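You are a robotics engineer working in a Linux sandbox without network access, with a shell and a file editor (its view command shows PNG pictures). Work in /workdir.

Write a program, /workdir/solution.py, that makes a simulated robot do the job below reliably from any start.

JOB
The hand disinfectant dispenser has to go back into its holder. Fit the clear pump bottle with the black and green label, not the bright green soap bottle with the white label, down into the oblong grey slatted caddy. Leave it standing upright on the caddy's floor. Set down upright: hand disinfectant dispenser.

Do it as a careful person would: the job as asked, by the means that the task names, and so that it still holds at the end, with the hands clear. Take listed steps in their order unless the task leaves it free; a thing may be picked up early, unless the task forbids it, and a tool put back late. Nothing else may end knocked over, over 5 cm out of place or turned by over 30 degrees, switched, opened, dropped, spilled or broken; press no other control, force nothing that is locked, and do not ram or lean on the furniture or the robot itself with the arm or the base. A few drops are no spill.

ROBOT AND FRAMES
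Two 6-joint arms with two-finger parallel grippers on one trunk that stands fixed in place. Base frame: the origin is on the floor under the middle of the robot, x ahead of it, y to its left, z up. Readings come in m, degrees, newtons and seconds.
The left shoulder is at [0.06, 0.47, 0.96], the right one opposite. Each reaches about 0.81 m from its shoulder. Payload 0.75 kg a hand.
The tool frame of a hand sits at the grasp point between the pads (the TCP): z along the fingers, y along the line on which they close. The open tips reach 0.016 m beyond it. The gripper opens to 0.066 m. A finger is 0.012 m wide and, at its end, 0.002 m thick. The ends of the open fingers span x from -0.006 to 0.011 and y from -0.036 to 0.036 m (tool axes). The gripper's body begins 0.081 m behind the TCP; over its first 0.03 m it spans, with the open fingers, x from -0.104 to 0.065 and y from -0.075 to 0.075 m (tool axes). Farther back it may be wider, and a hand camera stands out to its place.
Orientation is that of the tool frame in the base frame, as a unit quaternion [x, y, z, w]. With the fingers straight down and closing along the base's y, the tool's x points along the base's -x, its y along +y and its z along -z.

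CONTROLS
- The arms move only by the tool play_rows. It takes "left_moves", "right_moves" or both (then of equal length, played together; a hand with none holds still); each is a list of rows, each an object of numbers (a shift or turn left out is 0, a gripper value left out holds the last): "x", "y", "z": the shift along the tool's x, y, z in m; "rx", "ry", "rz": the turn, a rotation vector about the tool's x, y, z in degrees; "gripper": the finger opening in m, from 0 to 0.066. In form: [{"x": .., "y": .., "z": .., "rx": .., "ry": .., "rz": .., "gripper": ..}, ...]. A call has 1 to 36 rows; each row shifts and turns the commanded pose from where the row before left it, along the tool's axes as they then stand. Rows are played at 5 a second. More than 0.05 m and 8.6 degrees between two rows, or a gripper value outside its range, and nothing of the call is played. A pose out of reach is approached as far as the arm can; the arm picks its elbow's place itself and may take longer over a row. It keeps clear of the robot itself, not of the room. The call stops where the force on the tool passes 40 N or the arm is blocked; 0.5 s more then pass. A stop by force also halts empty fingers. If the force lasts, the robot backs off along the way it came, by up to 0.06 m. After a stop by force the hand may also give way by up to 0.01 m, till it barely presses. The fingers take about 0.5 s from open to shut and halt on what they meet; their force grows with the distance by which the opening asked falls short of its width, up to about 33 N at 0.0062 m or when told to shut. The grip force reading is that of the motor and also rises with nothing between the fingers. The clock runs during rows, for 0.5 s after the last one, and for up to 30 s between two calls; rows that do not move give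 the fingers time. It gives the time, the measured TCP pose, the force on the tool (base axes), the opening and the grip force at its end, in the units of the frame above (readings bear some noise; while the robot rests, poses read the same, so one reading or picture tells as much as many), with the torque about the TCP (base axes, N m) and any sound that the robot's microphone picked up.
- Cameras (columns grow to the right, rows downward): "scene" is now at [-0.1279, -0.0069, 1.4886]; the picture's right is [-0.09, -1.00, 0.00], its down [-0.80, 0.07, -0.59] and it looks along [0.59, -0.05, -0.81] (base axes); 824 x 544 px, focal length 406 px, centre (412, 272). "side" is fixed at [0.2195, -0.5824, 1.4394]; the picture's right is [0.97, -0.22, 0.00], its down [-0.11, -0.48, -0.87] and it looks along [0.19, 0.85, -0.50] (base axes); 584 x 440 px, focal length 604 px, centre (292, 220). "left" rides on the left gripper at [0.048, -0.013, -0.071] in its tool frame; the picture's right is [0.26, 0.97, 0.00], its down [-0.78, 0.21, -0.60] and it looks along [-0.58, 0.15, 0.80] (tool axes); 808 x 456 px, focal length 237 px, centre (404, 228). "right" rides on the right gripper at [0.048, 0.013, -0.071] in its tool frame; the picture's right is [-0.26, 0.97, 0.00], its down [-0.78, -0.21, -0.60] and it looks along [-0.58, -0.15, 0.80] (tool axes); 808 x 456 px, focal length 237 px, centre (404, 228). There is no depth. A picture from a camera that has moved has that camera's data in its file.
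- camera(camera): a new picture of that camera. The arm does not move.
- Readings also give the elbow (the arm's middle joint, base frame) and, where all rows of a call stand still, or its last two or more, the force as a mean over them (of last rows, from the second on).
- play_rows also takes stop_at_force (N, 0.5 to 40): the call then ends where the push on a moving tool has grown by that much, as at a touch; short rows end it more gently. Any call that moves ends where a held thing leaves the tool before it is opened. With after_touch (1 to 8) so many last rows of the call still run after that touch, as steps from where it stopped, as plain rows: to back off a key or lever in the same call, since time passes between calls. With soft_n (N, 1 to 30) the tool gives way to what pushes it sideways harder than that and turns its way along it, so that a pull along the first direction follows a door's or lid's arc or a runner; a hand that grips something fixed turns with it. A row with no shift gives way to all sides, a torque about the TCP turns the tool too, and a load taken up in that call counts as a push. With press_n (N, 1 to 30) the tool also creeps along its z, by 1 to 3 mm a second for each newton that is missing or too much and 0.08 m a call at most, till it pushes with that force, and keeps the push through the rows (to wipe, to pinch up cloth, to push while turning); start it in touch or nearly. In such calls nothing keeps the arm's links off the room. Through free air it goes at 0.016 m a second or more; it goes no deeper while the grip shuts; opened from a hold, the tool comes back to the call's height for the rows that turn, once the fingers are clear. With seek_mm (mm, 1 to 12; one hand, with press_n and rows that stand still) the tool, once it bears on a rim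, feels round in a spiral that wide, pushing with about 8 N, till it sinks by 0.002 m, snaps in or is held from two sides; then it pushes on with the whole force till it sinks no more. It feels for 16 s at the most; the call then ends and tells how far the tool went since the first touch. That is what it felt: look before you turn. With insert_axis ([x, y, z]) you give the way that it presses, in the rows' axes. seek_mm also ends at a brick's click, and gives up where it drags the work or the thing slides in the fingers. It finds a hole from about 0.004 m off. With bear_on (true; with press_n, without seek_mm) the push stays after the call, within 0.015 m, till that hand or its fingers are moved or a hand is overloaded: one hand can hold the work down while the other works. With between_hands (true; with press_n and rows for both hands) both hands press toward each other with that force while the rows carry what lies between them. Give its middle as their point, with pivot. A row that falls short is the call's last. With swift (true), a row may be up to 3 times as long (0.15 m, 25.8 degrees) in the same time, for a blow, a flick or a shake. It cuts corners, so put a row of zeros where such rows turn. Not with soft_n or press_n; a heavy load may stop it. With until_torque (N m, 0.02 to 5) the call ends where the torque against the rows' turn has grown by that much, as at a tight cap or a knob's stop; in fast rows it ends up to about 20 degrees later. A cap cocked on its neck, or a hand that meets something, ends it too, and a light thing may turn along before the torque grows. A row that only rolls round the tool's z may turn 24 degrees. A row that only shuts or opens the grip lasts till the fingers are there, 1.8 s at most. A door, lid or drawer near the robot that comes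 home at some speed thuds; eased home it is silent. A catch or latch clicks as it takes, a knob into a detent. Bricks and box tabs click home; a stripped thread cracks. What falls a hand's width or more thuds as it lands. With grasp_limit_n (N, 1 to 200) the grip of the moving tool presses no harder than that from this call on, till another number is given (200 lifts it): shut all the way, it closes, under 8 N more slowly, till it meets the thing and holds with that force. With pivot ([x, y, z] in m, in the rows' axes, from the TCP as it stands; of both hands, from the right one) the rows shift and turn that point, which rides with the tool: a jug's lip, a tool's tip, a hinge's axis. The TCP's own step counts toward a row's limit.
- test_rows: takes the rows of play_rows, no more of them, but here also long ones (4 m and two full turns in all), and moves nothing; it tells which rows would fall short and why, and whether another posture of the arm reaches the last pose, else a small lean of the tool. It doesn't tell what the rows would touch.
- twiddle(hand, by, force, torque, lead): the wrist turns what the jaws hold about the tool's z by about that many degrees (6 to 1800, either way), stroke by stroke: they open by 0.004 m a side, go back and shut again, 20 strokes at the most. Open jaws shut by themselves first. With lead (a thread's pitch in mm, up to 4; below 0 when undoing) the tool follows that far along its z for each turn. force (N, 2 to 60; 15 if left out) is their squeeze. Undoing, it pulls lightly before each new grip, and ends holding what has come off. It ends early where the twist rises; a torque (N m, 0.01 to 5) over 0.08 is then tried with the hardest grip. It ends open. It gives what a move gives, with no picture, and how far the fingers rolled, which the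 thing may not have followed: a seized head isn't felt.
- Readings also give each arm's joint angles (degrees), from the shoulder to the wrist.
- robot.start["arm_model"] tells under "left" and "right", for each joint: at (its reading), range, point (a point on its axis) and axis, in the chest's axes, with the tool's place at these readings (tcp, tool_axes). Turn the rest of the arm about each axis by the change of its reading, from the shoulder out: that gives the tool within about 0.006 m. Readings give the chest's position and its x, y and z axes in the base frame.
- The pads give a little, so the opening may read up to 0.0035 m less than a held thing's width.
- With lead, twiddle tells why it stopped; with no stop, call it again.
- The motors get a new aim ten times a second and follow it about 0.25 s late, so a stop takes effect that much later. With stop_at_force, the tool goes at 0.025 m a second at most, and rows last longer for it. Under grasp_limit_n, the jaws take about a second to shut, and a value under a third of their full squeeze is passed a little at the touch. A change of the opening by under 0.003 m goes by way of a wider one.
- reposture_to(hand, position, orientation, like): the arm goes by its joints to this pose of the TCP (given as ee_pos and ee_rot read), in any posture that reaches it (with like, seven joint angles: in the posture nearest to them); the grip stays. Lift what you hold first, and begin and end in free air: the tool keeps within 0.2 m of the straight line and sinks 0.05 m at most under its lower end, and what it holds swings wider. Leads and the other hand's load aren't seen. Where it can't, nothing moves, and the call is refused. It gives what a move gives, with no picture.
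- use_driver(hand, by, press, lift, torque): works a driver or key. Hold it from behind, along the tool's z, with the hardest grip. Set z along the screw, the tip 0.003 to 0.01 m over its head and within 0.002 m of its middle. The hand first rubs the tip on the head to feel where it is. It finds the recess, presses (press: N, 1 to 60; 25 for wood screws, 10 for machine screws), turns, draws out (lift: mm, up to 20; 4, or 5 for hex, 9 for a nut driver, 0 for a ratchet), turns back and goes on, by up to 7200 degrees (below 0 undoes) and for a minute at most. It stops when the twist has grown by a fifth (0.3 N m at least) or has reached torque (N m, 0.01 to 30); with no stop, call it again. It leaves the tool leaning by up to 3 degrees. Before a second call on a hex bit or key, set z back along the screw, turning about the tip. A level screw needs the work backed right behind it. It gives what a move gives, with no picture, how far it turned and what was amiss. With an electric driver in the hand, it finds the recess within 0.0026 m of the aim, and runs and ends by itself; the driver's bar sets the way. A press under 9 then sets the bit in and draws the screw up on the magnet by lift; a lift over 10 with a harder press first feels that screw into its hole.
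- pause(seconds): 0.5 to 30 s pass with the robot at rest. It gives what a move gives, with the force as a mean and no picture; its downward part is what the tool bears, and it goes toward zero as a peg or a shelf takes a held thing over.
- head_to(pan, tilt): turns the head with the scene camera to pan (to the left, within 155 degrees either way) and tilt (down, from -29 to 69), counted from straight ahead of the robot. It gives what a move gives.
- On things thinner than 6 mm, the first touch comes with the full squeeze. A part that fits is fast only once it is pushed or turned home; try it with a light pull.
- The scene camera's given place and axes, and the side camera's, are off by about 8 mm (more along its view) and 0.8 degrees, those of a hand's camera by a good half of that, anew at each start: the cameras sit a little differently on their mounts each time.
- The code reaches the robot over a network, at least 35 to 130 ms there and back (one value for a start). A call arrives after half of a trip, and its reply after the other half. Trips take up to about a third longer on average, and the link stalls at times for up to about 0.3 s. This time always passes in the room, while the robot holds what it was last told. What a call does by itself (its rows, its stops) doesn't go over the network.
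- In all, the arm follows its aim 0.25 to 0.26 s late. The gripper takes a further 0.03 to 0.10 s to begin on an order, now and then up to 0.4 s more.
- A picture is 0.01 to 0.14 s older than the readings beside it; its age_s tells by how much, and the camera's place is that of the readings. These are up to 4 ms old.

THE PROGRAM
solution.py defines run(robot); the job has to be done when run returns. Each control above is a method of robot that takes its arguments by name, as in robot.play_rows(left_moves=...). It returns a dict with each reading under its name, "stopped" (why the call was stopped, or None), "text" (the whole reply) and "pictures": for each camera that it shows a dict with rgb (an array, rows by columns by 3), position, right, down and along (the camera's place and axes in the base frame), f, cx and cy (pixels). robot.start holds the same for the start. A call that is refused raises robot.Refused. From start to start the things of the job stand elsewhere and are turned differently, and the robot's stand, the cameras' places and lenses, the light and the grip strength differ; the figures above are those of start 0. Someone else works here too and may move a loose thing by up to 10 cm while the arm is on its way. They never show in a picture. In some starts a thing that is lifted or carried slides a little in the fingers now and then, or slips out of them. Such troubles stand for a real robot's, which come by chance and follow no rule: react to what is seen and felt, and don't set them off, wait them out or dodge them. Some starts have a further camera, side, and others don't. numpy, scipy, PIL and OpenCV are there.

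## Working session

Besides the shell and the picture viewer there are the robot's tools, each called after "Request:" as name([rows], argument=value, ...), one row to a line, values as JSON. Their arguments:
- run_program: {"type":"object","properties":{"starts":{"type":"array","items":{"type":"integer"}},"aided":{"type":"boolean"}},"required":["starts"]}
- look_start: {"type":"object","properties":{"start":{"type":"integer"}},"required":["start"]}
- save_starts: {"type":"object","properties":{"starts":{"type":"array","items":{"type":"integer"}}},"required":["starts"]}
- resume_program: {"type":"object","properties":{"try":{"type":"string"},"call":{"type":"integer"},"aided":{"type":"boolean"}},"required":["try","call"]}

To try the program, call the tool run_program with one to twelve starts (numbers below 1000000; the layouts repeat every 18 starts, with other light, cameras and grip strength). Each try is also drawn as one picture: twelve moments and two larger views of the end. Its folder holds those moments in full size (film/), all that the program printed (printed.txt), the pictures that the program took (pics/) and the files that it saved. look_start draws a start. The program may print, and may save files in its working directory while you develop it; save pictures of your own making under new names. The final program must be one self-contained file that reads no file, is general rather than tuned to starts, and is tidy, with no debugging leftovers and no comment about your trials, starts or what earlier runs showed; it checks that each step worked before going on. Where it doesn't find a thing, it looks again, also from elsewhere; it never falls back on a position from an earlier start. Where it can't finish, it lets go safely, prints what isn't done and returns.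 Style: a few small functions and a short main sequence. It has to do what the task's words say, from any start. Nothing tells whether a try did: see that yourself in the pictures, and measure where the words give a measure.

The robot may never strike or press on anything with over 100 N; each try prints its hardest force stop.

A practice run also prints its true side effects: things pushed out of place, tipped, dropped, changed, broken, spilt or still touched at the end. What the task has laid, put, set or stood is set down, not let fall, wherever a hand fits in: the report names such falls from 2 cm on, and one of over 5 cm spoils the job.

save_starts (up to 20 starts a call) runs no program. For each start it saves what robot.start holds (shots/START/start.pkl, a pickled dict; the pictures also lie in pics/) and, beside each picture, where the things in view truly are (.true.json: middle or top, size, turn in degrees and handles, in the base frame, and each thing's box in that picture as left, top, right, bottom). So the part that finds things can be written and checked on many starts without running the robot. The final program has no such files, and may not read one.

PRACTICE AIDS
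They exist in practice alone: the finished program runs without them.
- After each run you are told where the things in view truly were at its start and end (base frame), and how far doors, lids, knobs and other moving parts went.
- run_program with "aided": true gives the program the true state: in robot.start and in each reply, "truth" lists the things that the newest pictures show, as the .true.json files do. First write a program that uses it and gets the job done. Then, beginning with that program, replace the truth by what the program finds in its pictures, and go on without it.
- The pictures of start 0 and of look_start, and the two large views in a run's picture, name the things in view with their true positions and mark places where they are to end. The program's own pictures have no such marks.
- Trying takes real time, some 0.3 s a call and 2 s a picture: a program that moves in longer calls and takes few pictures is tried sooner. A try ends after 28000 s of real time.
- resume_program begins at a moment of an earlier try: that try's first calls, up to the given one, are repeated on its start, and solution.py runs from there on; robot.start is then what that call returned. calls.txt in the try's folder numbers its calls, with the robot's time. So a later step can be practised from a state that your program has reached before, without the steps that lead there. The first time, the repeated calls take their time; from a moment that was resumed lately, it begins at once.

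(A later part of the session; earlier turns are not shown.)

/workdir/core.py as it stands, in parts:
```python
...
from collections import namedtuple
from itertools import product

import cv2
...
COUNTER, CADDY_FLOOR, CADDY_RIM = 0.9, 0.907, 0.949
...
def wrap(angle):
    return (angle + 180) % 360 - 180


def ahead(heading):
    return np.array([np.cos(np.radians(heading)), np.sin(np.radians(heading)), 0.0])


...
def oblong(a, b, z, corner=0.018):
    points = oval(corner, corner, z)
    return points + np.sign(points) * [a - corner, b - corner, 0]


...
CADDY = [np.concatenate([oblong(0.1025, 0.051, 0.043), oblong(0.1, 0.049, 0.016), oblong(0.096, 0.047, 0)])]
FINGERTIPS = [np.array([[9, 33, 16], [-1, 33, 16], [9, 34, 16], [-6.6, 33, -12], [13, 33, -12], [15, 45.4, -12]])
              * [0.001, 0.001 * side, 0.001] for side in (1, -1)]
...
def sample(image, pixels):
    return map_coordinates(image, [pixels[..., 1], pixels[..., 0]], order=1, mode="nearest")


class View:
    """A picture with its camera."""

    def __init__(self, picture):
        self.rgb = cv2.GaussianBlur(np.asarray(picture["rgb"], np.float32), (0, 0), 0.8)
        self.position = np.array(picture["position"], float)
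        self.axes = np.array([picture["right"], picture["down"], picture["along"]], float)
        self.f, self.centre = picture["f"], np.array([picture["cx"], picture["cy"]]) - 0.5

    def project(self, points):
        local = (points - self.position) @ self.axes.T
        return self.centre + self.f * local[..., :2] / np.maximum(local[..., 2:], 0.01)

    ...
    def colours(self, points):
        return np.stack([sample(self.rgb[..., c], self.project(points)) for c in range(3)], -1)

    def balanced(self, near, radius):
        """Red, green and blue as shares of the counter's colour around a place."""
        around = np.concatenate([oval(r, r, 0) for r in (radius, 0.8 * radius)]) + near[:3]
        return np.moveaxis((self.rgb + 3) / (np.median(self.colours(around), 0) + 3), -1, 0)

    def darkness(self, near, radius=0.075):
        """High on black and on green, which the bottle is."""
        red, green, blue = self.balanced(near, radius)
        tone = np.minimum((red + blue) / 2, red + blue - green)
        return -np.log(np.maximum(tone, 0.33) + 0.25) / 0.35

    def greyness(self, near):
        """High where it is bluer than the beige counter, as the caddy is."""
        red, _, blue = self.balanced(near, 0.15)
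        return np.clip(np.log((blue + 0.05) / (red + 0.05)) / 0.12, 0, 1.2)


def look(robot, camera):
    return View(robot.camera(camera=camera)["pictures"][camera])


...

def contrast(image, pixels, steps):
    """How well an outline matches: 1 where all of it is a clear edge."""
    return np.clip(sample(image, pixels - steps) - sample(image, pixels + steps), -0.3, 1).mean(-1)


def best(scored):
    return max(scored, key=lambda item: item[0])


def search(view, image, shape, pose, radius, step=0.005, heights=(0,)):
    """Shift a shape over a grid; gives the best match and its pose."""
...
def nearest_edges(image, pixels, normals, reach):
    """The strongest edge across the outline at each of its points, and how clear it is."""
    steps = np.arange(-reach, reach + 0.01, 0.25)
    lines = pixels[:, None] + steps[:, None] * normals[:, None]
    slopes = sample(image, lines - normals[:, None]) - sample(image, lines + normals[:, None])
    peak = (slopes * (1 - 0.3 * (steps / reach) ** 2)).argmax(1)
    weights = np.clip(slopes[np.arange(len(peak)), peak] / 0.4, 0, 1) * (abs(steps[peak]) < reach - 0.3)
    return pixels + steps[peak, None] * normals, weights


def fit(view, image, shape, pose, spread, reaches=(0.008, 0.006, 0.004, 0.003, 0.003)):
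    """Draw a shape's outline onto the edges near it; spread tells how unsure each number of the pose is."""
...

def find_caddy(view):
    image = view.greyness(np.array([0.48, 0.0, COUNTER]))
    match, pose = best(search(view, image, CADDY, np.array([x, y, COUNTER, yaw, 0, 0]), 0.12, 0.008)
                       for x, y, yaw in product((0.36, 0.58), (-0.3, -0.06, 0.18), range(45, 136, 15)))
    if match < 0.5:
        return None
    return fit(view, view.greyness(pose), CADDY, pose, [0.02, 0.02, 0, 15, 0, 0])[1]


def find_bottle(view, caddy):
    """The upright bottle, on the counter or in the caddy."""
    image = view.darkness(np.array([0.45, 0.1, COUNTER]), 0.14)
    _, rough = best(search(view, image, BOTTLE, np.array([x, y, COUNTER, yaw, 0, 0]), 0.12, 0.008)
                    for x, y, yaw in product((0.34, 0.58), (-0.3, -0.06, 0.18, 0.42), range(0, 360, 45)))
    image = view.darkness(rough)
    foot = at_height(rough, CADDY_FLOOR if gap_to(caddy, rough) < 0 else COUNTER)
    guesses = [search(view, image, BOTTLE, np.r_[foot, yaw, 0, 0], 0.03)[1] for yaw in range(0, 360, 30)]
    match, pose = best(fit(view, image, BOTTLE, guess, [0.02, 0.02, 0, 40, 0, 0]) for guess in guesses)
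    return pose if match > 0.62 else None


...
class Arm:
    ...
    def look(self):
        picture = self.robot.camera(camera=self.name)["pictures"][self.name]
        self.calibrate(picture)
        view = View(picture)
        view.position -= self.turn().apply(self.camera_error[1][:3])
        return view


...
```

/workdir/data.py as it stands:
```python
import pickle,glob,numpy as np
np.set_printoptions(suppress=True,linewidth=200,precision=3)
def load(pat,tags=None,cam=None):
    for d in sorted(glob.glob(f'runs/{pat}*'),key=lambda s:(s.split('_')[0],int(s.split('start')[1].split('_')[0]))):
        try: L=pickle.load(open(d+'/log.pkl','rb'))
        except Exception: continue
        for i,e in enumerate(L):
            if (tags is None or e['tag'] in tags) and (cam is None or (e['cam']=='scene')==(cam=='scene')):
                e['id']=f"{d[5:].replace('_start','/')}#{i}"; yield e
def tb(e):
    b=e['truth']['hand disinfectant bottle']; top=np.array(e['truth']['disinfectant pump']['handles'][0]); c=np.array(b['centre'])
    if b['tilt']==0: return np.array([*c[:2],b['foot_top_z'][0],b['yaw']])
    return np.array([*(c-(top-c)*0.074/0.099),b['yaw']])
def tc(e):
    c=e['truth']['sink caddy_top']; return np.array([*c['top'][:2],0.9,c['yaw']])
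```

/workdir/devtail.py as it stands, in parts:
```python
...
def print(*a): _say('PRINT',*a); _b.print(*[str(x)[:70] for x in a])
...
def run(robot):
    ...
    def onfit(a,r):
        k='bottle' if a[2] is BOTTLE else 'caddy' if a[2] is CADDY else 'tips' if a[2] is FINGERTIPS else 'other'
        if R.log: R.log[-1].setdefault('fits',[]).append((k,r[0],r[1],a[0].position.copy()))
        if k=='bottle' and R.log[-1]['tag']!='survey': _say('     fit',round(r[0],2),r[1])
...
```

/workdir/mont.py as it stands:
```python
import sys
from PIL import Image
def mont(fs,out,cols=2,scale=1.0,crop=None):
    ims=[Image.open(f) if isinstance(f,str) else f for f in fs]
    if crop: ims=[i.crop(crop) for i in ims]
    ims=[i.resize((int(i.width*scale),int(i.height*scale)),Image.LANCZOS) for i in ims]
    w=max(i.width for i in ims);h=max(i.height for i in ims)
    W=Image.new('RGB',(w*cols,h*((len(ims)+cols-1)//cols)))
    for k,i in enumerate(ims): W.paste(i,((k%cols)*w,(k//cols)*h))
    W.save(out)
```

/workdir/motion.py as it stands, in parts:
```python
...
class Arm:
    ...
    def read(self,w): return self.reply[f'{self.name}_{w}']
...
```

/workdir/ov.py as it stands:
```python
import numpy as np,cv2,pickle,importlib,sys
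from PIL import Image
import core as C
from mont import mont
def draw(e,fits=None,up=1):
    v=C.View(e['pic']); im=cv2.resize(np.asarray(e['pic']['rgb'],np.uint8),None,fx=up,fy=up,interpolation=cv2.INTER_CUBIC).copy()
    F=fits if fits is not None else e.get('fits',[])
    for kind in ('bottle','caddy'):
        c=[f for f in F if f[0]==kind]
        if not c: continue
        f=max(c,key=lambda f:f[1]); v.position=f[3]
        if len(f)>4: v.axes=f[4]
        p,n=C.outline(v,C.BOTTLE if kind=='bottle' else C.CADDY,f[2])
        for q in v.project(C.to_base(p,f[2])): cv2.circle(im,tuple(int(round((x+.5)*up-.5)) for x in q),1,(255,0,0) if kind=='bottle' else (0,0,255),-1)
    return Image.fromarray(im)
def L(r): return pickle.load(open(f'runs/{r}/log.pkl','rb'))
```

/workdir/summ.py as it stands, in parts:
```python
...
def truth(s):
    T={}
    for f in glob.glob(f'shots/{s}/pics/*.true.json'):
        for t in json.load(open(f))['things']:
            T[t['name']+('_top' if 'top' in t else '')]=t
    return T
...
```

```bash
cd /workdir; sed -n '/w 0.04/,/park/p' runs/008_start30/say.txt | head -38| cut -c1-120; for s in 22 34; do echo == $s; sed -n '/w 0.04/,/let_go/p' runs/008_start$s/say.txt | sed '/let_go/q' | cut -c1-100; grep "survey true" runs/008_start$s/say.txt; done; python -c "
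from ov import *
l=L('008_start30'); print([(e['tag'],e['cam']) for e in l])
mont([draw(e) if e['cam']!='scene' else draw(e,up=3).crop((1100,500,1908,956)) for e in l[4:]][:8],'pics/a.png',2,0.8)"
```

```text
14 18.8s r pick [0.429 0.131 0.976] err [-0.  0.  0.] F [ -6. -10.   0.] w 0.0469
15   PIC 4 right pick true [0.431, 0.127, 0.974] -127.0 1 caddy [0.51, -0.23] -90.0
16 20.4s r carry [0.429 0.132 1.04 ] err [ -0.   1. -15.] F [-12. -21. -11.] w 0.0469
17 21.1s r carry [0.429 0.131 1.062] err [-0.  0. -8.] F [-14. -26. -11.] w 0.0469
18 22.3s r carry [0.444 0.089 1.036] err [  2.   5. -27.] F [17. 26.  3.] w 0.0469
19 23.4s r carry [0.458 0.043 1.06 ] err [  3.   5. -23.] F [17. 20.  1.] w 0.0469
20 24.6s r carry [ 0.471 -0.003  1.057] err [  3.   4. -21.] F [18. 17.  0.] w 0.0462
21 25.9s r carry [ 0.484 -0.05   1.057] err [  4.   4. -20.] F [18. 14. -1.] w 0.046
22 27.2s r carry [ 0.498 -0.098  1.056] err [  4.   2. -19.] F [18. 10. -2.] w 0.046
23 28.4s r carry [ 0.509 -0.146  1.056] err [  3.   0. -18.] F [ 4.  3. -6.] w 0.046
24 29.6s r carry [ 0.517 -0.194  1.069] err [-2. -1. -3.] F [-20.  -4.  -8.] w 0.046
25 30.7s r carry [ 0.531 -0.24   1.056] err [-1. -1. -3.] F [-21.  -2.  -6.] w 0.046
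26   PIC 5 right centre_over_caddy true [0.532, -0.248, 1.056] -93.0 5 caddy [0.51, -0.23] -90.0
27   PIC 6 scene centre_over_caddy true [0.532, -0.248, 1.056] -93.0 5 caddy [0.51, -0.23] -90.0
     caddy [ 0.531 -0.251  0.9   88.68   0.     0.   ]
     fit 0.75 [  0.555  -0.264   0.982 266.834  -2.964   1.646]
28 32.2s r centre_over_caddy [ 0.512 -0.216  1.042] err [  5.  -1. -16.] F [23.  4.  0.] w 0.046
29   PIC 7 right centre_over_caddy true [0.514, -0.224, 1.042] -93.0 5 caddy [0.51, -0.23] -90.0
30   PIC 8 scene centre_over_caddy true [0.514, -0.224, 1.042] -93.0 5 caddy [0.51, -0.23] -90.0
     caddy None
     fit 0.78 [  0.533  -0.239   0.968 266.135  -2.866   1.188]
PRINT Starting over: the bottle is not seen over the caddy
31 33.8s r put_back [ 0.53  -0.239  1.056] err [-2.  0. -2.] F [-21.  -2.  -7.] w 0.046
32 34.8s r lower_to_touch [ 0.531 -0.239  1.051] err [-1. -0.  3.] F [4. 1. 5.] w 0.046
33 35.7s r lower_to_touch [ 0.532 -0.239  1.041] err [-0. -1.  3.] F [5. 0. 5.] w 0.046
34 36.7s r lower_to_touch [ 0.532 -0.239  1.031] err [-0. -0.  3.] F [4. 1. 5.] w 0.046
35 37.6s r lower_to_touch [ 0.532 -0.24   1.021] err [ 0. -1.  2.] F [ 5. -0.  4.] w 0.046
36 38.5s r lower_to_touch [ 0.533 -0.238  1.018] err [ 1.  1. 10.] F [ 6.  0. 10.] w 0.0462
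37 39.3s r let_go [ 0.532 -0.238  1.018] err [0. 1. 4.] F [-4. -0.  3.] w 0.046
38 40.2s r let_go [ 0.531 -0.238  1.016] err [-1.  0.  2.] F [-12.  -2.  -1.] w 0.066
39 41.4s r let_go [ 0.532 -0.238  0.998] err [0. 0. 6.] F [5. 0. 6.] w 0.066
40 42.1s r let_go [ 0.531 -0.239  0.998] err [-1.  0. -6.] F [-14.  -2.  -4.] w 0.066
41 43.9s r let_go [ 0.531 -0.32   1.017] err [  1.   1. -17.] F [-3.  1. -8.] w 0.066
42 45.2s r park [ 0.533 -0.323  1.138] err [  3.  -2. -12.] F [-8.  2. -9.] w 0.066
== 22
14 19.7s l pick [0.372 0.231 0.977] err [-1.  2.  1.] F [-8.  7.  0.] w 0.0466
15   PIC 4 left pick true [0.371, 0.234, 0.974] -14.0 0 caddy [0.46, -0.03] -90.0
16 21.9s l carry [0.371 0.23  1.041] err [ -2.   1. -14.] F [  4.   0. -12.] w 0.0314
PRINT Starting over: the bottle slid in the fingers
17 22.6s l put_back [0.371 0.23  1.042] err [ -2.   1. -13.] F [  3.  -0. -12.] w 0.0314
18 23.6s l lower_to_touch [0.372 0.23  1.043] err [-0.  0. -2.] F [ 6. -6.  3.] w 0.0314
19 24.6s l lower_to_touch [0.372 0.229 1.039] err [-1.  0.  4.] F [-1. -2.  6.] w 0.0314
20 25.6s l lower_to_touch [0.372 0.23  1.036] err [-1.  1. 11.] F [-1. -1. 11.] w 0.0314
21 26.4s l let_go [0.371 0.229 1.036] err [-2.  0.  4.] F [ 1.  4. -2.] w 0.0314
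6   PIC 0 scene survey true [0.37, 0.233, 0.974] -15.0 0 caddy [0.46, -0.03] -90.0
29   PIC 5 scene survey true [0.367, 0.229, 0.974] -25.0 0 caddy [0.46, -0.03] -90.0
67   PIC 15 scene survey true [0.462, -0.024, 0.981] -88.0 0 caddy [0.46, -0.03] -90.0
== 34
14 20.8s l pick [0.549 0.127 0.977] err [-2.  1.  1.] F [-9.  7.  5.] w 0.0472
15   PIC 4 left pick true [0.55, 0.127, 0.975] -25.0 3 caddy [0.51, -0.08] -90.0
16 23.0s l carry [0.551 0.127 1.029] err [  1.   0. -26.] F [  1.   3. -10.] w 0.0436
PRINT Starting over: the bottle slid in the fingers
17 23.8s l put_back [0.551 0.127 1.029] err [  1.   0. -26.] F [  0.   2. -10.] w 0.0434
18 24.8s l lower_to_touch [0.553 0.126 1.034] err [  2.  -1. -11.] F [10. -9. -0.] w 0.0434
19 25.8s l lower_to_touch [0.553 0.126 1.03 ] err [ 2.  0. -5.] F [ 8. -7.  3.] w 0.0434
20 26.8s l lower_to_touch [0.552 0.127 1.026] err [2. 1. 1.] F [ 3. -5.  4.] w 0.0434
21 27.9s l lower_to_touch [0.553 0.127 1.02 ] err [2. 1. 5.] F [ 0. -2.  3.] w 0.0434
22 29.1s l lower_to_touch [0.552 0.126 1.014] err [ 1.  0. 10.] F [ 2. -4.  6.] w 0.0434
23 30.0s l lower_to_touch [0.553 0.126 1.015] err [ 2. -1. 20.] F [ 1. -4. 10.] w 0.0434
24 30.8s l let_go [0.551 0.125 1.014] err [ 1. -1.  3.] F [-0.  1.  2.] w 0.0434
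6   PIC 0 scene survey true [0.547, 0.123, 0.974] -25.0 0 caddy [0.51, -0.08] -90.0
32   PIC 5 scene survey true [0.544, 0.122, 0.974] -28.0 0 caddy [0.51, -0.08] -90.0
71   PIC 15 scene survey true [0.513, -0.057, 0.981] -73.0 0 caddy [0.51, -0.08] -90.0
[('survey', 'scene'), ('sight_bottle', 'right'), ('sight_bottle', 'right'), ('sight_bottle', 'right'), ('pick', 'right'), ('centre_over_caddy', 'right'), ('centre_over_caddy', 'scene'), ('centre_over_caddy', 'right'), ('centre_over_caddy', 'scene'), ('survey', 'scene'), ('survey', 'scene'), ('survey', 'scene')]
```

View /workdir/pics/a.png

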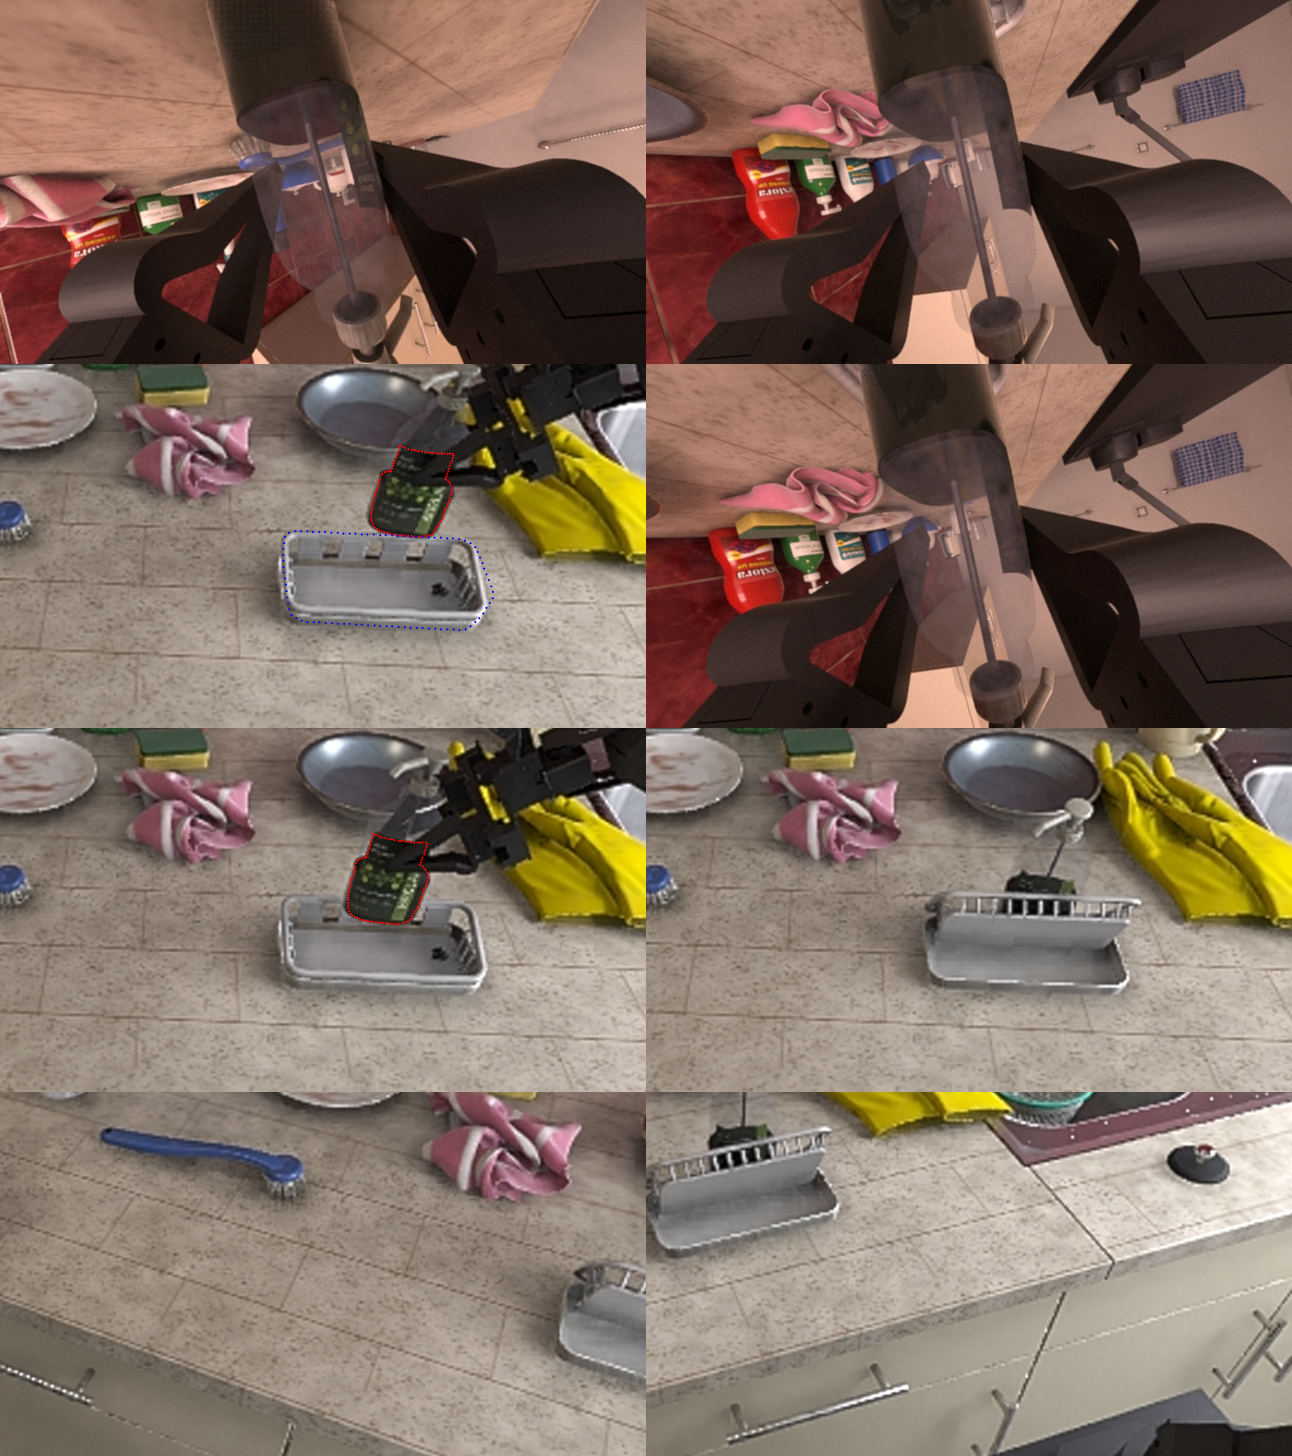

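```bash
cd /workdir; cat > t9.py <<'E'
import pickle,glob,numpy as np,core as C
from scipy.spatial.transform import Rotation as R
np.set_printoptions(suppress=True,linewidth=200,precision=1)
def ik(p,q,sh):
    z=R.from_quat(q).apply([0,0,1]); w=np.array(p)-0.2*z-sh; s=np.linalg.norm(w)
    e=np.arcsin(w[2]/s); a=e+np.arccos(np.clip((s*s+.306**2-.09)/(2*s*.306),-1,1)); f=e-np.arccos(np.clip((s*s+.09-.306**2)/(2*s*.3),-1,1))
    return np.degrees([a,f-a,np.arcsin(z[2])])
for s in (19,26,28,33,24):
    M=pickle.load(open(f'runs/008_start{s}/moves.pkl','rb')); prev=None; print('==',s)
    for h,tag,aim,aq,p,q,J,sh,w in M:
        c=ik(aim,aq,sh); m=ik(p,q,sh)
        if tag in('carry','centre_over_caddy'): print(tag[:5],'dcmd',(c-prev)[:2],'err',m-c,'zerr',round((p[2]-aim[2])*1000),'z',p[2])
        prev=c
E
python t9.py; cat > t10.py <<'E'
from ov import *
from data import *
from scipy.spatial.transform import Rotation as R
ims=[]
for e in load('008',['pick','centre_over_caddy','set_down'],'hand'):
    h=e['cam']; v=C.View(e['pic']); p=np.array(e['state'][h+'_ee_pos']); T=R.from_quat(e['state'][h+'_ee_rot'])
    if e['tag']=='pick':
        f=T.apply([0,0,1]); hd=np.degrees(np.arctan2(f[1],f[0]))
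        zz,yy=np.meshgrid(np.arange(0.045,-0.055,-0.0004),np.arange(-.018,.018,.0004),indexing='ij')
        P=T.inv().apply((-0.035*C.ahead(hd)+zz[...,None]*C.UP+yy[...,None]*C.ahead(hd+90)).reshape(-1,3))
    elif e['tag']!='set_down': continue
    c=v.colours(p+T.apply(P)).reshape(*zz.shape,3)
    ims.append(Image.fromarray((255*np.clip(c/160,0,1)**.6).astype(np.uint8))); print(e['id'],e['tag'],end='; ')
mont(ims,'pics/a.png',9,1.5)
E
python t10.py
```

```text
== 19
carry dcmd [4.9 8.5] err [-2.  -0.7 -2. ] zerr -24 z 1.0307
carry dcmd [0.9 3.7] err [-2.  -0.6 -2.2] zerr -24 z 1.0567
carry dcmd [ 5.2 -7.2] err [-1.8  0.1 -2. ] zerr -18 z 1.0633
carry dcmd [-1.2  0.3] err [-0.3 -1.  -1.4] zerr -11 z 1.063
carry dcmd [-7.1  9. ] err [ 0.9 -1.8 -0.1] zerr -3 z 1.0652
carry dcmd [-12.6  18.3] err [ 1.  -1.7 -0.4] zerr -2 z 1.0576
centr dcmd [ 1.  -1.9] err [-0.2  0.1 -0.4] zerr -3 z 1.0555
== 26
carry dcmd [4.9 8.5] err [-1.9 -1.  -2.4] zerr -26 z 1.0287
carry dcmd [0.9 3.6] err [-2.1 -0.7 -2.4] zerr -27 z 1.0537
carry dcmd [ 1.  -1.3] err [-2.  -0.  -2.1] zerr -21 z 1.0596
carry dcmd [-1.4  0.9] err [-0.6 -0.5 -2. ] zerr -13 z 1.0617
carry dcmd [-3.9  4.2] err [ 0.5 -0.9 -0.4] zerr -2 z 1.0651
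carry dcmd [-6.6  8.1] err [ 0.3 -0.8 -0.7] zerr -3 z 1.0527
carry dcmd [-9.7 16.5] err [ 0.8 -2.  -0.6] zerr -5 z 1.0523
centr dcmd [-2.8  5.2] err [ 0.4 -1.4 -0.7] zerr -5 z 1.0542
centr dcmd [-1.   1.7] err [ 0.5 -1.3 -0.7] zerr -4 z 1.0549
== 28
carry dcmd [7.3 7.9] err [-1.6 -0.8 -1.7] zerr -18 z 1.0365
carry dcmd [1.2 2.6] err [-1.6 -0.9 -1.7] zerr -19 z 1.0562
carry dcmd [-6.3  7.7] err [ 0.5 -0.6 -0.2] zerr 0 z 1.0755
carry dcmd [-7.7  6.5] err [ 0.6 -0.8 -0.5] zerr -1 z 1.0553
carry dcmd [-7.1 10.7] err [ 0.6 -1.1 -0.2] zerr -2 z 1.0563
carry dcmd [-8.1 12.8] err [ 0.4 -0.9 -0.4] zerr -3 z 1.0556
carry dcmd [-10.   17.1] err [ 0.3 -0.8 -0.4] zerr -2 z 1.0567
centr dcmd [ 2.9 -5. ] err [-2.8  0.7 -2.1] zerr -28 z 1.0314
centr dcmd [-0.8  6.2] err [-1.9 -0.5 -1.8] zerr -25 z 1.0591
== 33
carry dcmd [4.2 8.9] err [-2.9 -0.8 -0.8] zerr -31 z 1.0245
carry dcmd [0.7 4.5] err [-3.1 -0.8 -0.6] zerr -31 z 1.0527
carry dcmd [  7.1 -10.5] err [-3.1  0.1 -1.2] zerr -26 z 1.0586
carry dcmd [ 4.3 -7. ] err [-2.8 -0.2 -2. ] zerr -27 z 1.053
carry dcmd [ 1.3 -1.6] err [-2.8 -0.  -3.3] zerr -29 z 1.0511
carry dcmd [-2.5  3.9] err [-0.2 -1.3 -1.5] zerr -13 z 1.0701
carry dcmd [-7.2  7.3] err [-0.3 -1.1 -1.9] zerr -14 z 1.0525
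carry dcmd [-11.4  18.3] err [-0.4 -1.  -2. ] zerr -14 z 1.0526
centr dcmd [-6.2 10.8] err [-0.5 -0.9 -1.9] zerr -15 z 1.0529
centr dcmd [-0.   0.1] err [-1.  -0.1 -1.8] zerr -15 z 1.0539
== 24
carry dcmd [9.1 9.5] err [-0.9 -0.7 -1.5] zerr -12 z 1.0433
carry dcmd [1.  2.1] err [-1.2 -0.8 -1.2] zerr -12 z 1.0568
carry dcmd [-9.8  8.7] err [ 0.6 -1.  -0.3] zerr -3 z 1.0669
carry dcmd [-9.9  8.6] err [ 0.5 -0.9 -0.5] zerr -3 z 1.0575
carry dcmd [-9.1 11.2] err [ 0.4 -1.1 -0.3] zerr -4 z 1.0568
carry dcmd [-9.3 13.1] err [ 0.6 -1.1 -0.4] zerr -3 z 1.0586
carry dcmd [-10.2  15.5] err [ 0.8 -1.4 -0.3] zerr -2 z 1.058
carry dcmd [-12.5  21.1] err [ 0.8 -1.6 -0.7] zerr -3 z 1.057
centr dcmd [-3.9  7.2] err [ 0.5 -1.2 -0.5] zerr -3 z 1.0569
centr dcmd [-1.6  3. ] err [ 0.4 -1.3 -0.5] zerr -4 z 1.0566
008/19#4 pick; 008/19#7 set_down; 008/22#4 pick; 008/22#9 pick; 008/22#14 set_down; 008/24#4 pick; 008/24#9 set_down; 008/26#4 pick; 008/26#9 set_down; 008/28#5 pick; 008/28#10 set_down; 008/30#4 pick; 008/33#4 pick; 008/33#9 set_down; 008/34#4 pick; 008/34#9 pick; 008/34#14 set_down; 
```

View /workdir/pics/a.png

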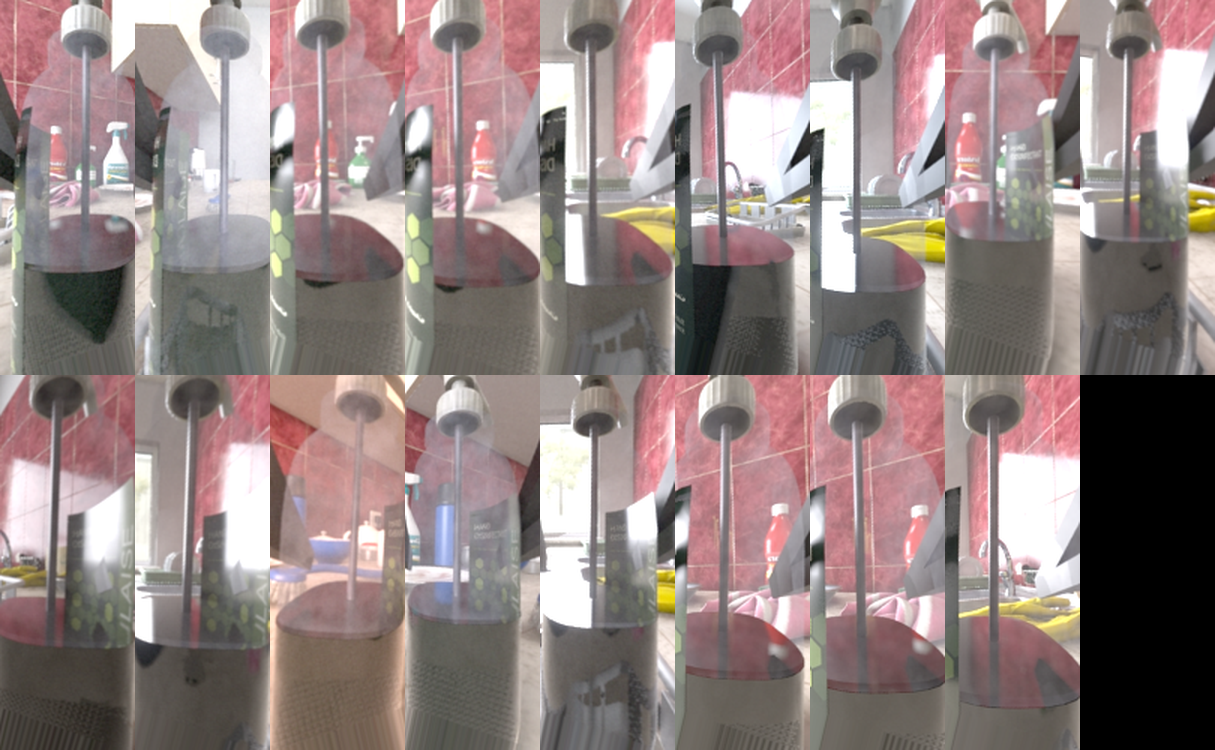

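Request:
save_starts(starts=[100,101,102,103,104,105,106,107,108,109,110,111,112,113,114,115,116,117,118,119])

```text
shots/100: start.pkl, pics/000_scene.true.json, pics/000_right.true.json, pics/000_left.true.json, pics/000_side.true.json
shots/101: start.pkl, pics/000_scene.true.json, pics/000_right.true.json, pics/000_left.true.json, pics/000_side.true.json
shots/102: start.pkl, pics/000_scene.true.json, pics/000_right.true.json, pics/000_left.true.json, pics/000_side.true.json
shots/103: start.pkl, pics/000_scene.true.json, pics/000_right.true.json, pics/000_left.true.json, pics/000_side.true.json
shots/104: start.pkl, pics/000_scene.true.json, pics/000_right.true.json, pics/000_left.true.json, pics/000_side.true.json
shots/105: start.pkl, pics/000_scene.true.json, pics/000_right.true.json, pics/000_left.true.json, pics/000_side.true.json
shots/106: start.pkl, pics/000_scene.true.json, pics/000_right.true.json, pics/000_left.true.json, pics/000_side.true.json
shots/107: start.pkl, pics/000_scene.true.json, pics/000_right.true.json, pics/000_left.true.json, pics/000_side.true.json
shots/108: start.pkl, pics/000_scene.true.json, pics/000_right.true.json, pics/000_left.true.json, pics/000_side.true.json
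shots/109: start.pkl, pics/000_scene.true.json, pics/000_right.true.json, pics/000_left.true.json, pics/000_side.true.json
shots/110: start.pkl, pics/000_scene.true.json, pics/000_right.true.json, pics/000_left.true.json, pics/000_side.true.json
shots/111: start.pkl, pics/000_scene.true.json, pics/000_right.true.json, pics/000_left.true.json, pics/000_side.true.json
shots/112: start.pkl, pics/000_scene.true.json, pics/000_right.true.json, pics/000_left.true.json, pics/000_side.true.json
shots/113: start.pkl, pics/000_scene.true.json, pics/000_right.true.json, pics/000_left.true.json, pics/000_side.true.json
shots/114: start.pkl, pics/000_scene.true.json, pics/000_right.true.json, pics/000_left.true.json, pics/000_side.true.json
shots/115: start.pkl, pics/000_scene.true.json, pics/000_right.true.json, pics/000_left.true.json, pics/000_side.true.json
shots/116: start.pkl, pics/000_scene.true.json, pics/000_right.true.json, pics/000_left.true.json, pics/000_side.true.json
shots/117: start.pkl, pics/000_scene.true.json, pics/000_right.true.json, pics/000_left.true.json, pics/000_side.true.json
shots/118: start.pkl, pics/000_scene.true.json, pics/000_right.true.json, pics/000_left.true.json, pics/000_side.true.json
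shots/119: start.pkl, pics/000_scene.true.json, pics/000_right.true.json, pics/000_left.true.json, pics/000_side.true.json
```

Request:
save_starts(starts=[120,121,122,123,124,125,126,127,128,129,130,131,132,133,134,135,136,137,138,139])

```text
shots/120: start.pkl, pics/000_scene.true.json, pics/000_right.true.json, pics/000_left.true.json, pics/000_side.true.json
shots/121: start.pkl, pics/000_scene.true.json, pics/000_right.true.json, pics/000_left.true.json, pics/000_side.true.json
shots/122: start.pkl, pics/000_scene.true.json, pics/000_right.true.json, pics/000_left.true.json, pics/000_side.true.json
shots/123: start.pkl, pics/000_scene.true.json, pics/000_right.true.json, pics/000_left.true.json, pics/000_side.true.json
shots/124: start.pkl, pics/000_scene.true.json, pics/000_right.true.json, pics/000_left.true.json, pics/000_side.true.json
shots/125: start.pkl, pics/000_scene.true.json, pics/000_right.true.json, pics/000_left.true.json, pics/000_side.true.json
shots/126: start.pkl, pics/000_scene.true.json, pics/000_right.true.json, pics/000_left.true.json, pics/000_side.true.json
shots/127: start.pkl, pics/000_scene.true.json, pics/000_right.true.json, pics/000_left.true.json, pics/000_side.true.json
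shots/128: start.pkl, pics/000_scene.true.json, pics/000_right.true.json, pics/000_left.true.json, pics/000_side.true.json
shots/129: start.pkl, pics/000_scene.true.json, pics/000_right.true.json, pics/000_left.true.json, pics/000_side.true.json
shots/130: start.pkl, pics/000_scene.true.json, pics/000_right.true.json, pics/000_left.true.json, pics/000_side.true.json
shots/131: start.pkl, pics/000_scene.true.json, pics/000_right.true.json, pics/000_left.true.json, pics/000_side.true.json
shots/132: start.pkl, pics/000_scene.true.json, pics/000_right.true.json, pics/000_left.true.json, pics/000_side.true.json
shots/133: start.pkl, pics/000_scene.true.json, pics/000_right.true.json, pics/000_left.true.json, pics/000_side.true.json
shots/134: start.pkl, pics/000_scene.true.json, pics/000_right.true.json, pics/000_left.true.json, pics/000_side.true.json
shots/135: start.pkl, pics/000_scene.true.json, pics/000_right.true.json, pics/000_left.true.json, pics/000_side.true.json
shots/136: start.pkl, pics/000_scene.true.json, pics/000_right.true.json, pics/000_left.true.json, pics/000_side.true.json
shots/137: start.pkl, pics/000_scene.true.json, pics/000_right.true.json, pics/000_left.true.json, pics/000_side.true.json
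shots/138: start.pkl, pics/000_scene.true.json, pics/000_right.true.json, pics/000_left.true.json, pics/000_side.true.json
shots/139: start.pkl, pics/000_scene.true.json, pics/000_right.true.json, pics/000_left.true.json, pics/000_side.true.json
```

```bash
cd /workdir; cat >> data.py <<'E'
def shots():
    import os
    from summ import truth
    for s in sorted(map(int,os.listdir('shots'))):
        d=pickle.load(open(f'shots/{s}/start.pkl','rb'))
        yield dict(id=f's{s}',tag='start',cam='scene',pic=d['pictures']['scene'],truth=truth(s),state=d)
E
cat > t11.py <<'E'
from ov import *
from data import *
ims=[]
E=list(shots()); print(sum('side' in e['state']['pictures'] for e in E),len(E))
for e in E[18:]:
    v=C.View(e['pic']); c=v.project(tc(e)[:3]+[0,0,.02]).astype(int)
    ims.append(Image.fromarray(np.asarray(e['pic']['rgb'],np.uint8)).crop((c[0]-85,c[1]-45,c[0]+85,c[1]+45)))
mont(ims,'pics/a.png',5,1.8)
E
python t11.py
```

```text
58 58
```

View /workdir/pics/a.png

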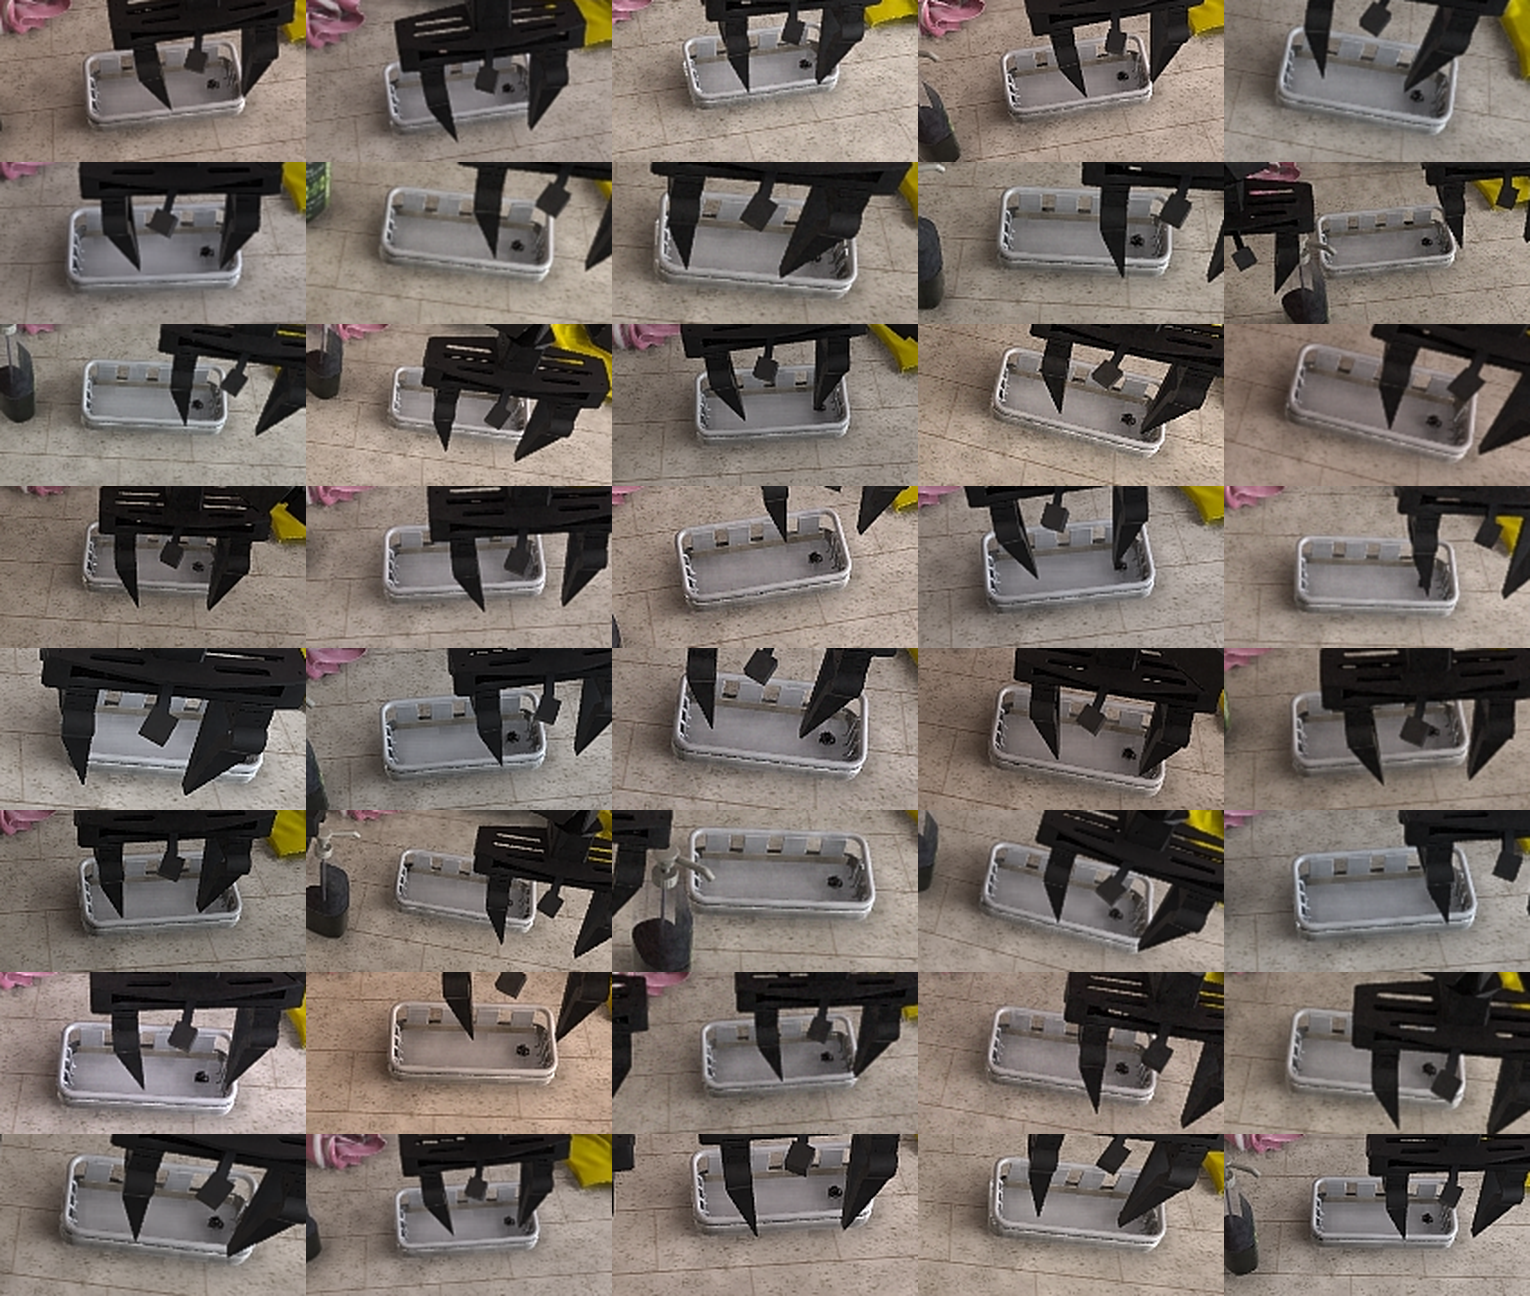

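```bash
cd /workdir; python - <<'E'
s=open('core.py').read()
def rep(a,b,n=1):
    global s
    assert s.count(a)==n,(a,s.count(a))
    s=s.replace(a,b)
a=s.index("    def darkness("); b=s.index("def look(robot")
s=s[:a]+'''    def dark_edges(self, near, radius=0.075):
        """Cue for the edge of what is black or green, as the bottle is."""
        red, green, blue = self.balanced(near, radius)
        tone = np.minimum((red + blue) / 2, red + blue - green)
        return partial(edge_cue, -np.log(np.maximum(tone, 0.33) + 0.25) / 0.35)

    def grey_edges(self, near):
        """Cue for the edge of what is bluer than the beige counter, as the caddy is."""
        red, _, blue = self.balanced(near, 0.15)
        return partial(edge_cue, np.clip(np.log((blue + 0.05) / (red + 0.05)) / 0.12, 0, 1.2))

    def bright_lines(self):
        """Cue for a thin light line, as the caddy's rim is."""
        return partial(line_cue, np.log(self.rgb[..., 2] + 20) / 0.1)


'''+s[b:]
rep('''class View:''','''def edge_cue(image, pixels, steps):
    return sample(image, pixels - steps) - sample(image, pixels + steps)


def line_cue(image, pixels, steps):
    steps = 3 * steps / np.linalg.norm(steps, axis=-1, keepdims=True)
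    return sample(image, pixels) - np.maximum(sample(image, pixels - steps), sample(image, pixels + steps))


class View:''')
a=s.index("def contrast("); head,s=s[:a],s[a:]
rep("np.clip(sample(image, pixels - steps) - sample(image, pixels + steps), -0.3, 1)","np.clip(cue(pixels, steps), -0.3, 1)")
rep("sample(image, lines - normals[:, None]) - sample(image, lines + normals[:, None])","cue(lines, normals[:, None])")
import re
s=re.sub(r'\bimage\b','cue',s).replace('.darkness(','.dark_edges(').replace('.greyness(','.grey_edges(')
a=s.index("def find_caddy("); b=s.index("def find_bottle(")
s=s[:a]+'''def find_caddy(view):
    """The caddy is sought by its tint and known by its rim."""
    tint, rim = view.grey_edges(np.array([0.48, 0.0, COUNTER])), view.bright_lines()
    guesses = [search(view, tint, CADDY, np.array([x, y, COUNTER, yaw, 0, 0]), 0.12, 0.008)
               for x, y, yaw in product((0.36, 0.58), (-0.3, -0.06, 0.18), range(42, 139, 12))]
    _, rough = best(search(view, rim, RIM, guess + [0, 0, 0, turn, 0, 0], 0.018, 0.002)
                    for (_, guess), turn in product(nlargest(6, guesses, itemgetter(0)), (-4, 0, 4)))
    match, pose = fit(view, rim, RIM, rough, [0.02, 0.02, 0, 15, 0, 0], (0.005, 0.004, 0.004))
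    return pose if match > 0.3 else None


'''+s[b:]
s=head+s
rep("from itertools import product\n","from functools import partial\nfrom heapq import nlargest\nfrom itertools import product\nfrom operator import itemgetter\n")
rep("key=lambda item: item[0]","key=itemgetter(0)")
rep("FINGERTIPS = [","RIM = [oblong(0.099, 0.048, 0.045)]\nFINGERTIPS = [")
open('core.py','w').write(s)
E
sed -i "s/a\[2\] is CADDY/a[2] is RIM/" devtail.py; sed -i 's/else C.CADDY/else C.RIM/' ov.py
cat > t12.py <<'E'
from ov import *
from data import *
import time
E=[e for e in load('00[3-9]',None,'scene') if not e['id'].startswith(('003/2#','003/5#')) and e['id'] not in('008/30#9','008/30#10','008/30#11')]+list(shots())
f0=C.fit; last=[]
def f(*a,**k): r=f0(*a,**k); last.append(r); return r
C.fit=f; out=[]; t=time.time()
for e in E:
    v=C.View(e['pic']); C.find_caddy(v); m,p=last[-1]; T=tc(e)
    out.append((e,m,p,np.r_[(p[:2]-T[:2])*1000,C.wrap(p[3]-T[3]-180)]))
print((time.time()-t)/len(E))
for tag in ('survey','centre_over_caddy','start'):
    o=[x for x in out if x[0]['tag']==tag]; g=[x for x in o if abs(x[3][:2]).max()<35]
    print(tag,len(o),len(g),np.percentile([x[1] for x in g],[0,5,50,100]),'false',[round(float(x[1]),2) for x in o if abs(x[3][:2]).max()>=35],np.mean([x[3] for x in g],0),np.std([x[3] for x in g],0))
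pickle.dump([(x[0],x[2]) for x in out if x[0]['tag']=='survey' and x[0]['id'].endswith('#0')],open('/tmp/c.pkl','wb'))
E
python t12.py; cat > t13.py <<'E'
from ov import *
from data import *
D=pickle.load(open('/tmp/c.pkl','rb')); V=[(C.View(e['pic']),p) for e,p in D]; V=[(v,v.bright_lines(),p) for v,p in V]
def sc(a,b,c,dz=0): 
    m=[C.fit(v,q,[C.oblong(a,b,0.045,c)],p,[.02,.02,dz,15,0,0],(.004,.004))[0] for v,q,p in V]; return np.mean(m),np.min(m)
for a in (.096,.097,.098,.099,.1,.101): print(a,sc(a,.048,.018))
for b in (.045,.046,.047,.048,.049,.05): print(b,sc(.099,b,.018))
for c in (.012,.015,.018,.021,.024): print(c,sc(.099,.048,c))
print(sc(.099,.048,.018,.02))
E
python t13.py
```

```text
0.3423109531402588
survey 76 74 [0.104 0.276 0.414 0.587] false [0.36, 0.37] [-9.13  -4.821 -0.011] [11.701  8.902  2.243]
centre_over_caddy 39 37 [0.146 0.218 0.369 0.514] false [0.36, 0.37] [-12.332  -3.658  -2.277] [11.809  8.994  3.832]
start 58 52 [0.119 0.178 0.308 0.535] false [0.2, 0.2, 0.25, 0.33, 0.36, 0.22] [-9.226 -4.129 -1.558] [15.033  7.88   3.507]
0.096 (np.float32(0.4255271), np.float32(0.33786646))
0.097 (np.float32(0.43111342), np.float32(0.35007516))
0.098 (np.float32(0.4179613), np.float32(0.32127315))
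0.099 (np.float32(0.39105144), np.float32(0.27672142))
0.1 (np.float32(0.3534577), np.float32(0.25275403))
0.101 (np.float32(0.33134478), np.float32(0.26622286))
0.045 (np.float32(0.41694278), np.float32(0.20368926))
0.046 (np.float32(0.40819323), np.float32(0.20692268))
0.047 (np.float32(0.39996806), np.float32(0.24992235))
0.048 (np.float32(0.39105144), np.float32(0.27672142))
0.049 (np.float32(0.3715213), np.float32(0.23085666))
0.05 (np.float32(0.36115074), np.float32(0.22614619))
0.012 (np.float32(0.3793684), np.float32(0.24983983))
0.015 (np.float32(0.38738555), np.float32(0.2651656))
0.018 (np.float32(0.39105144), np.float32(0.27672142))
0.021 (np.float32(0.39293998), np.float32(0.28658354))
0.024 (np.float32(0.39495534), np.float32(0.27205104))
(np.float32(0.43863147), np.float32(0.31767714))
```

```bash
cd /workdir; cat > t14.py <<'E'
from ov import *
from data import *
D=pickle.load(open('/tmp/c.pkl','rb')); ims=[]
for e,p in D[::4]+[d for d in D if d[0]['id']=='008/30#0']:
    v=C.View(e['pic']); c=v.project(p[:3]+[0,0,.03]).astype(int)
    ims.append(draw(e,[('caddy',1,p,v.position)],5).crop(tuple(5*x for x in(c[0]-52,c[1]-30,c[0]+52,c[1]+30))))
mont(ims[-9:],'pics/a.png',3,1)
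E
python t14.py
```

```text
(no output)
```

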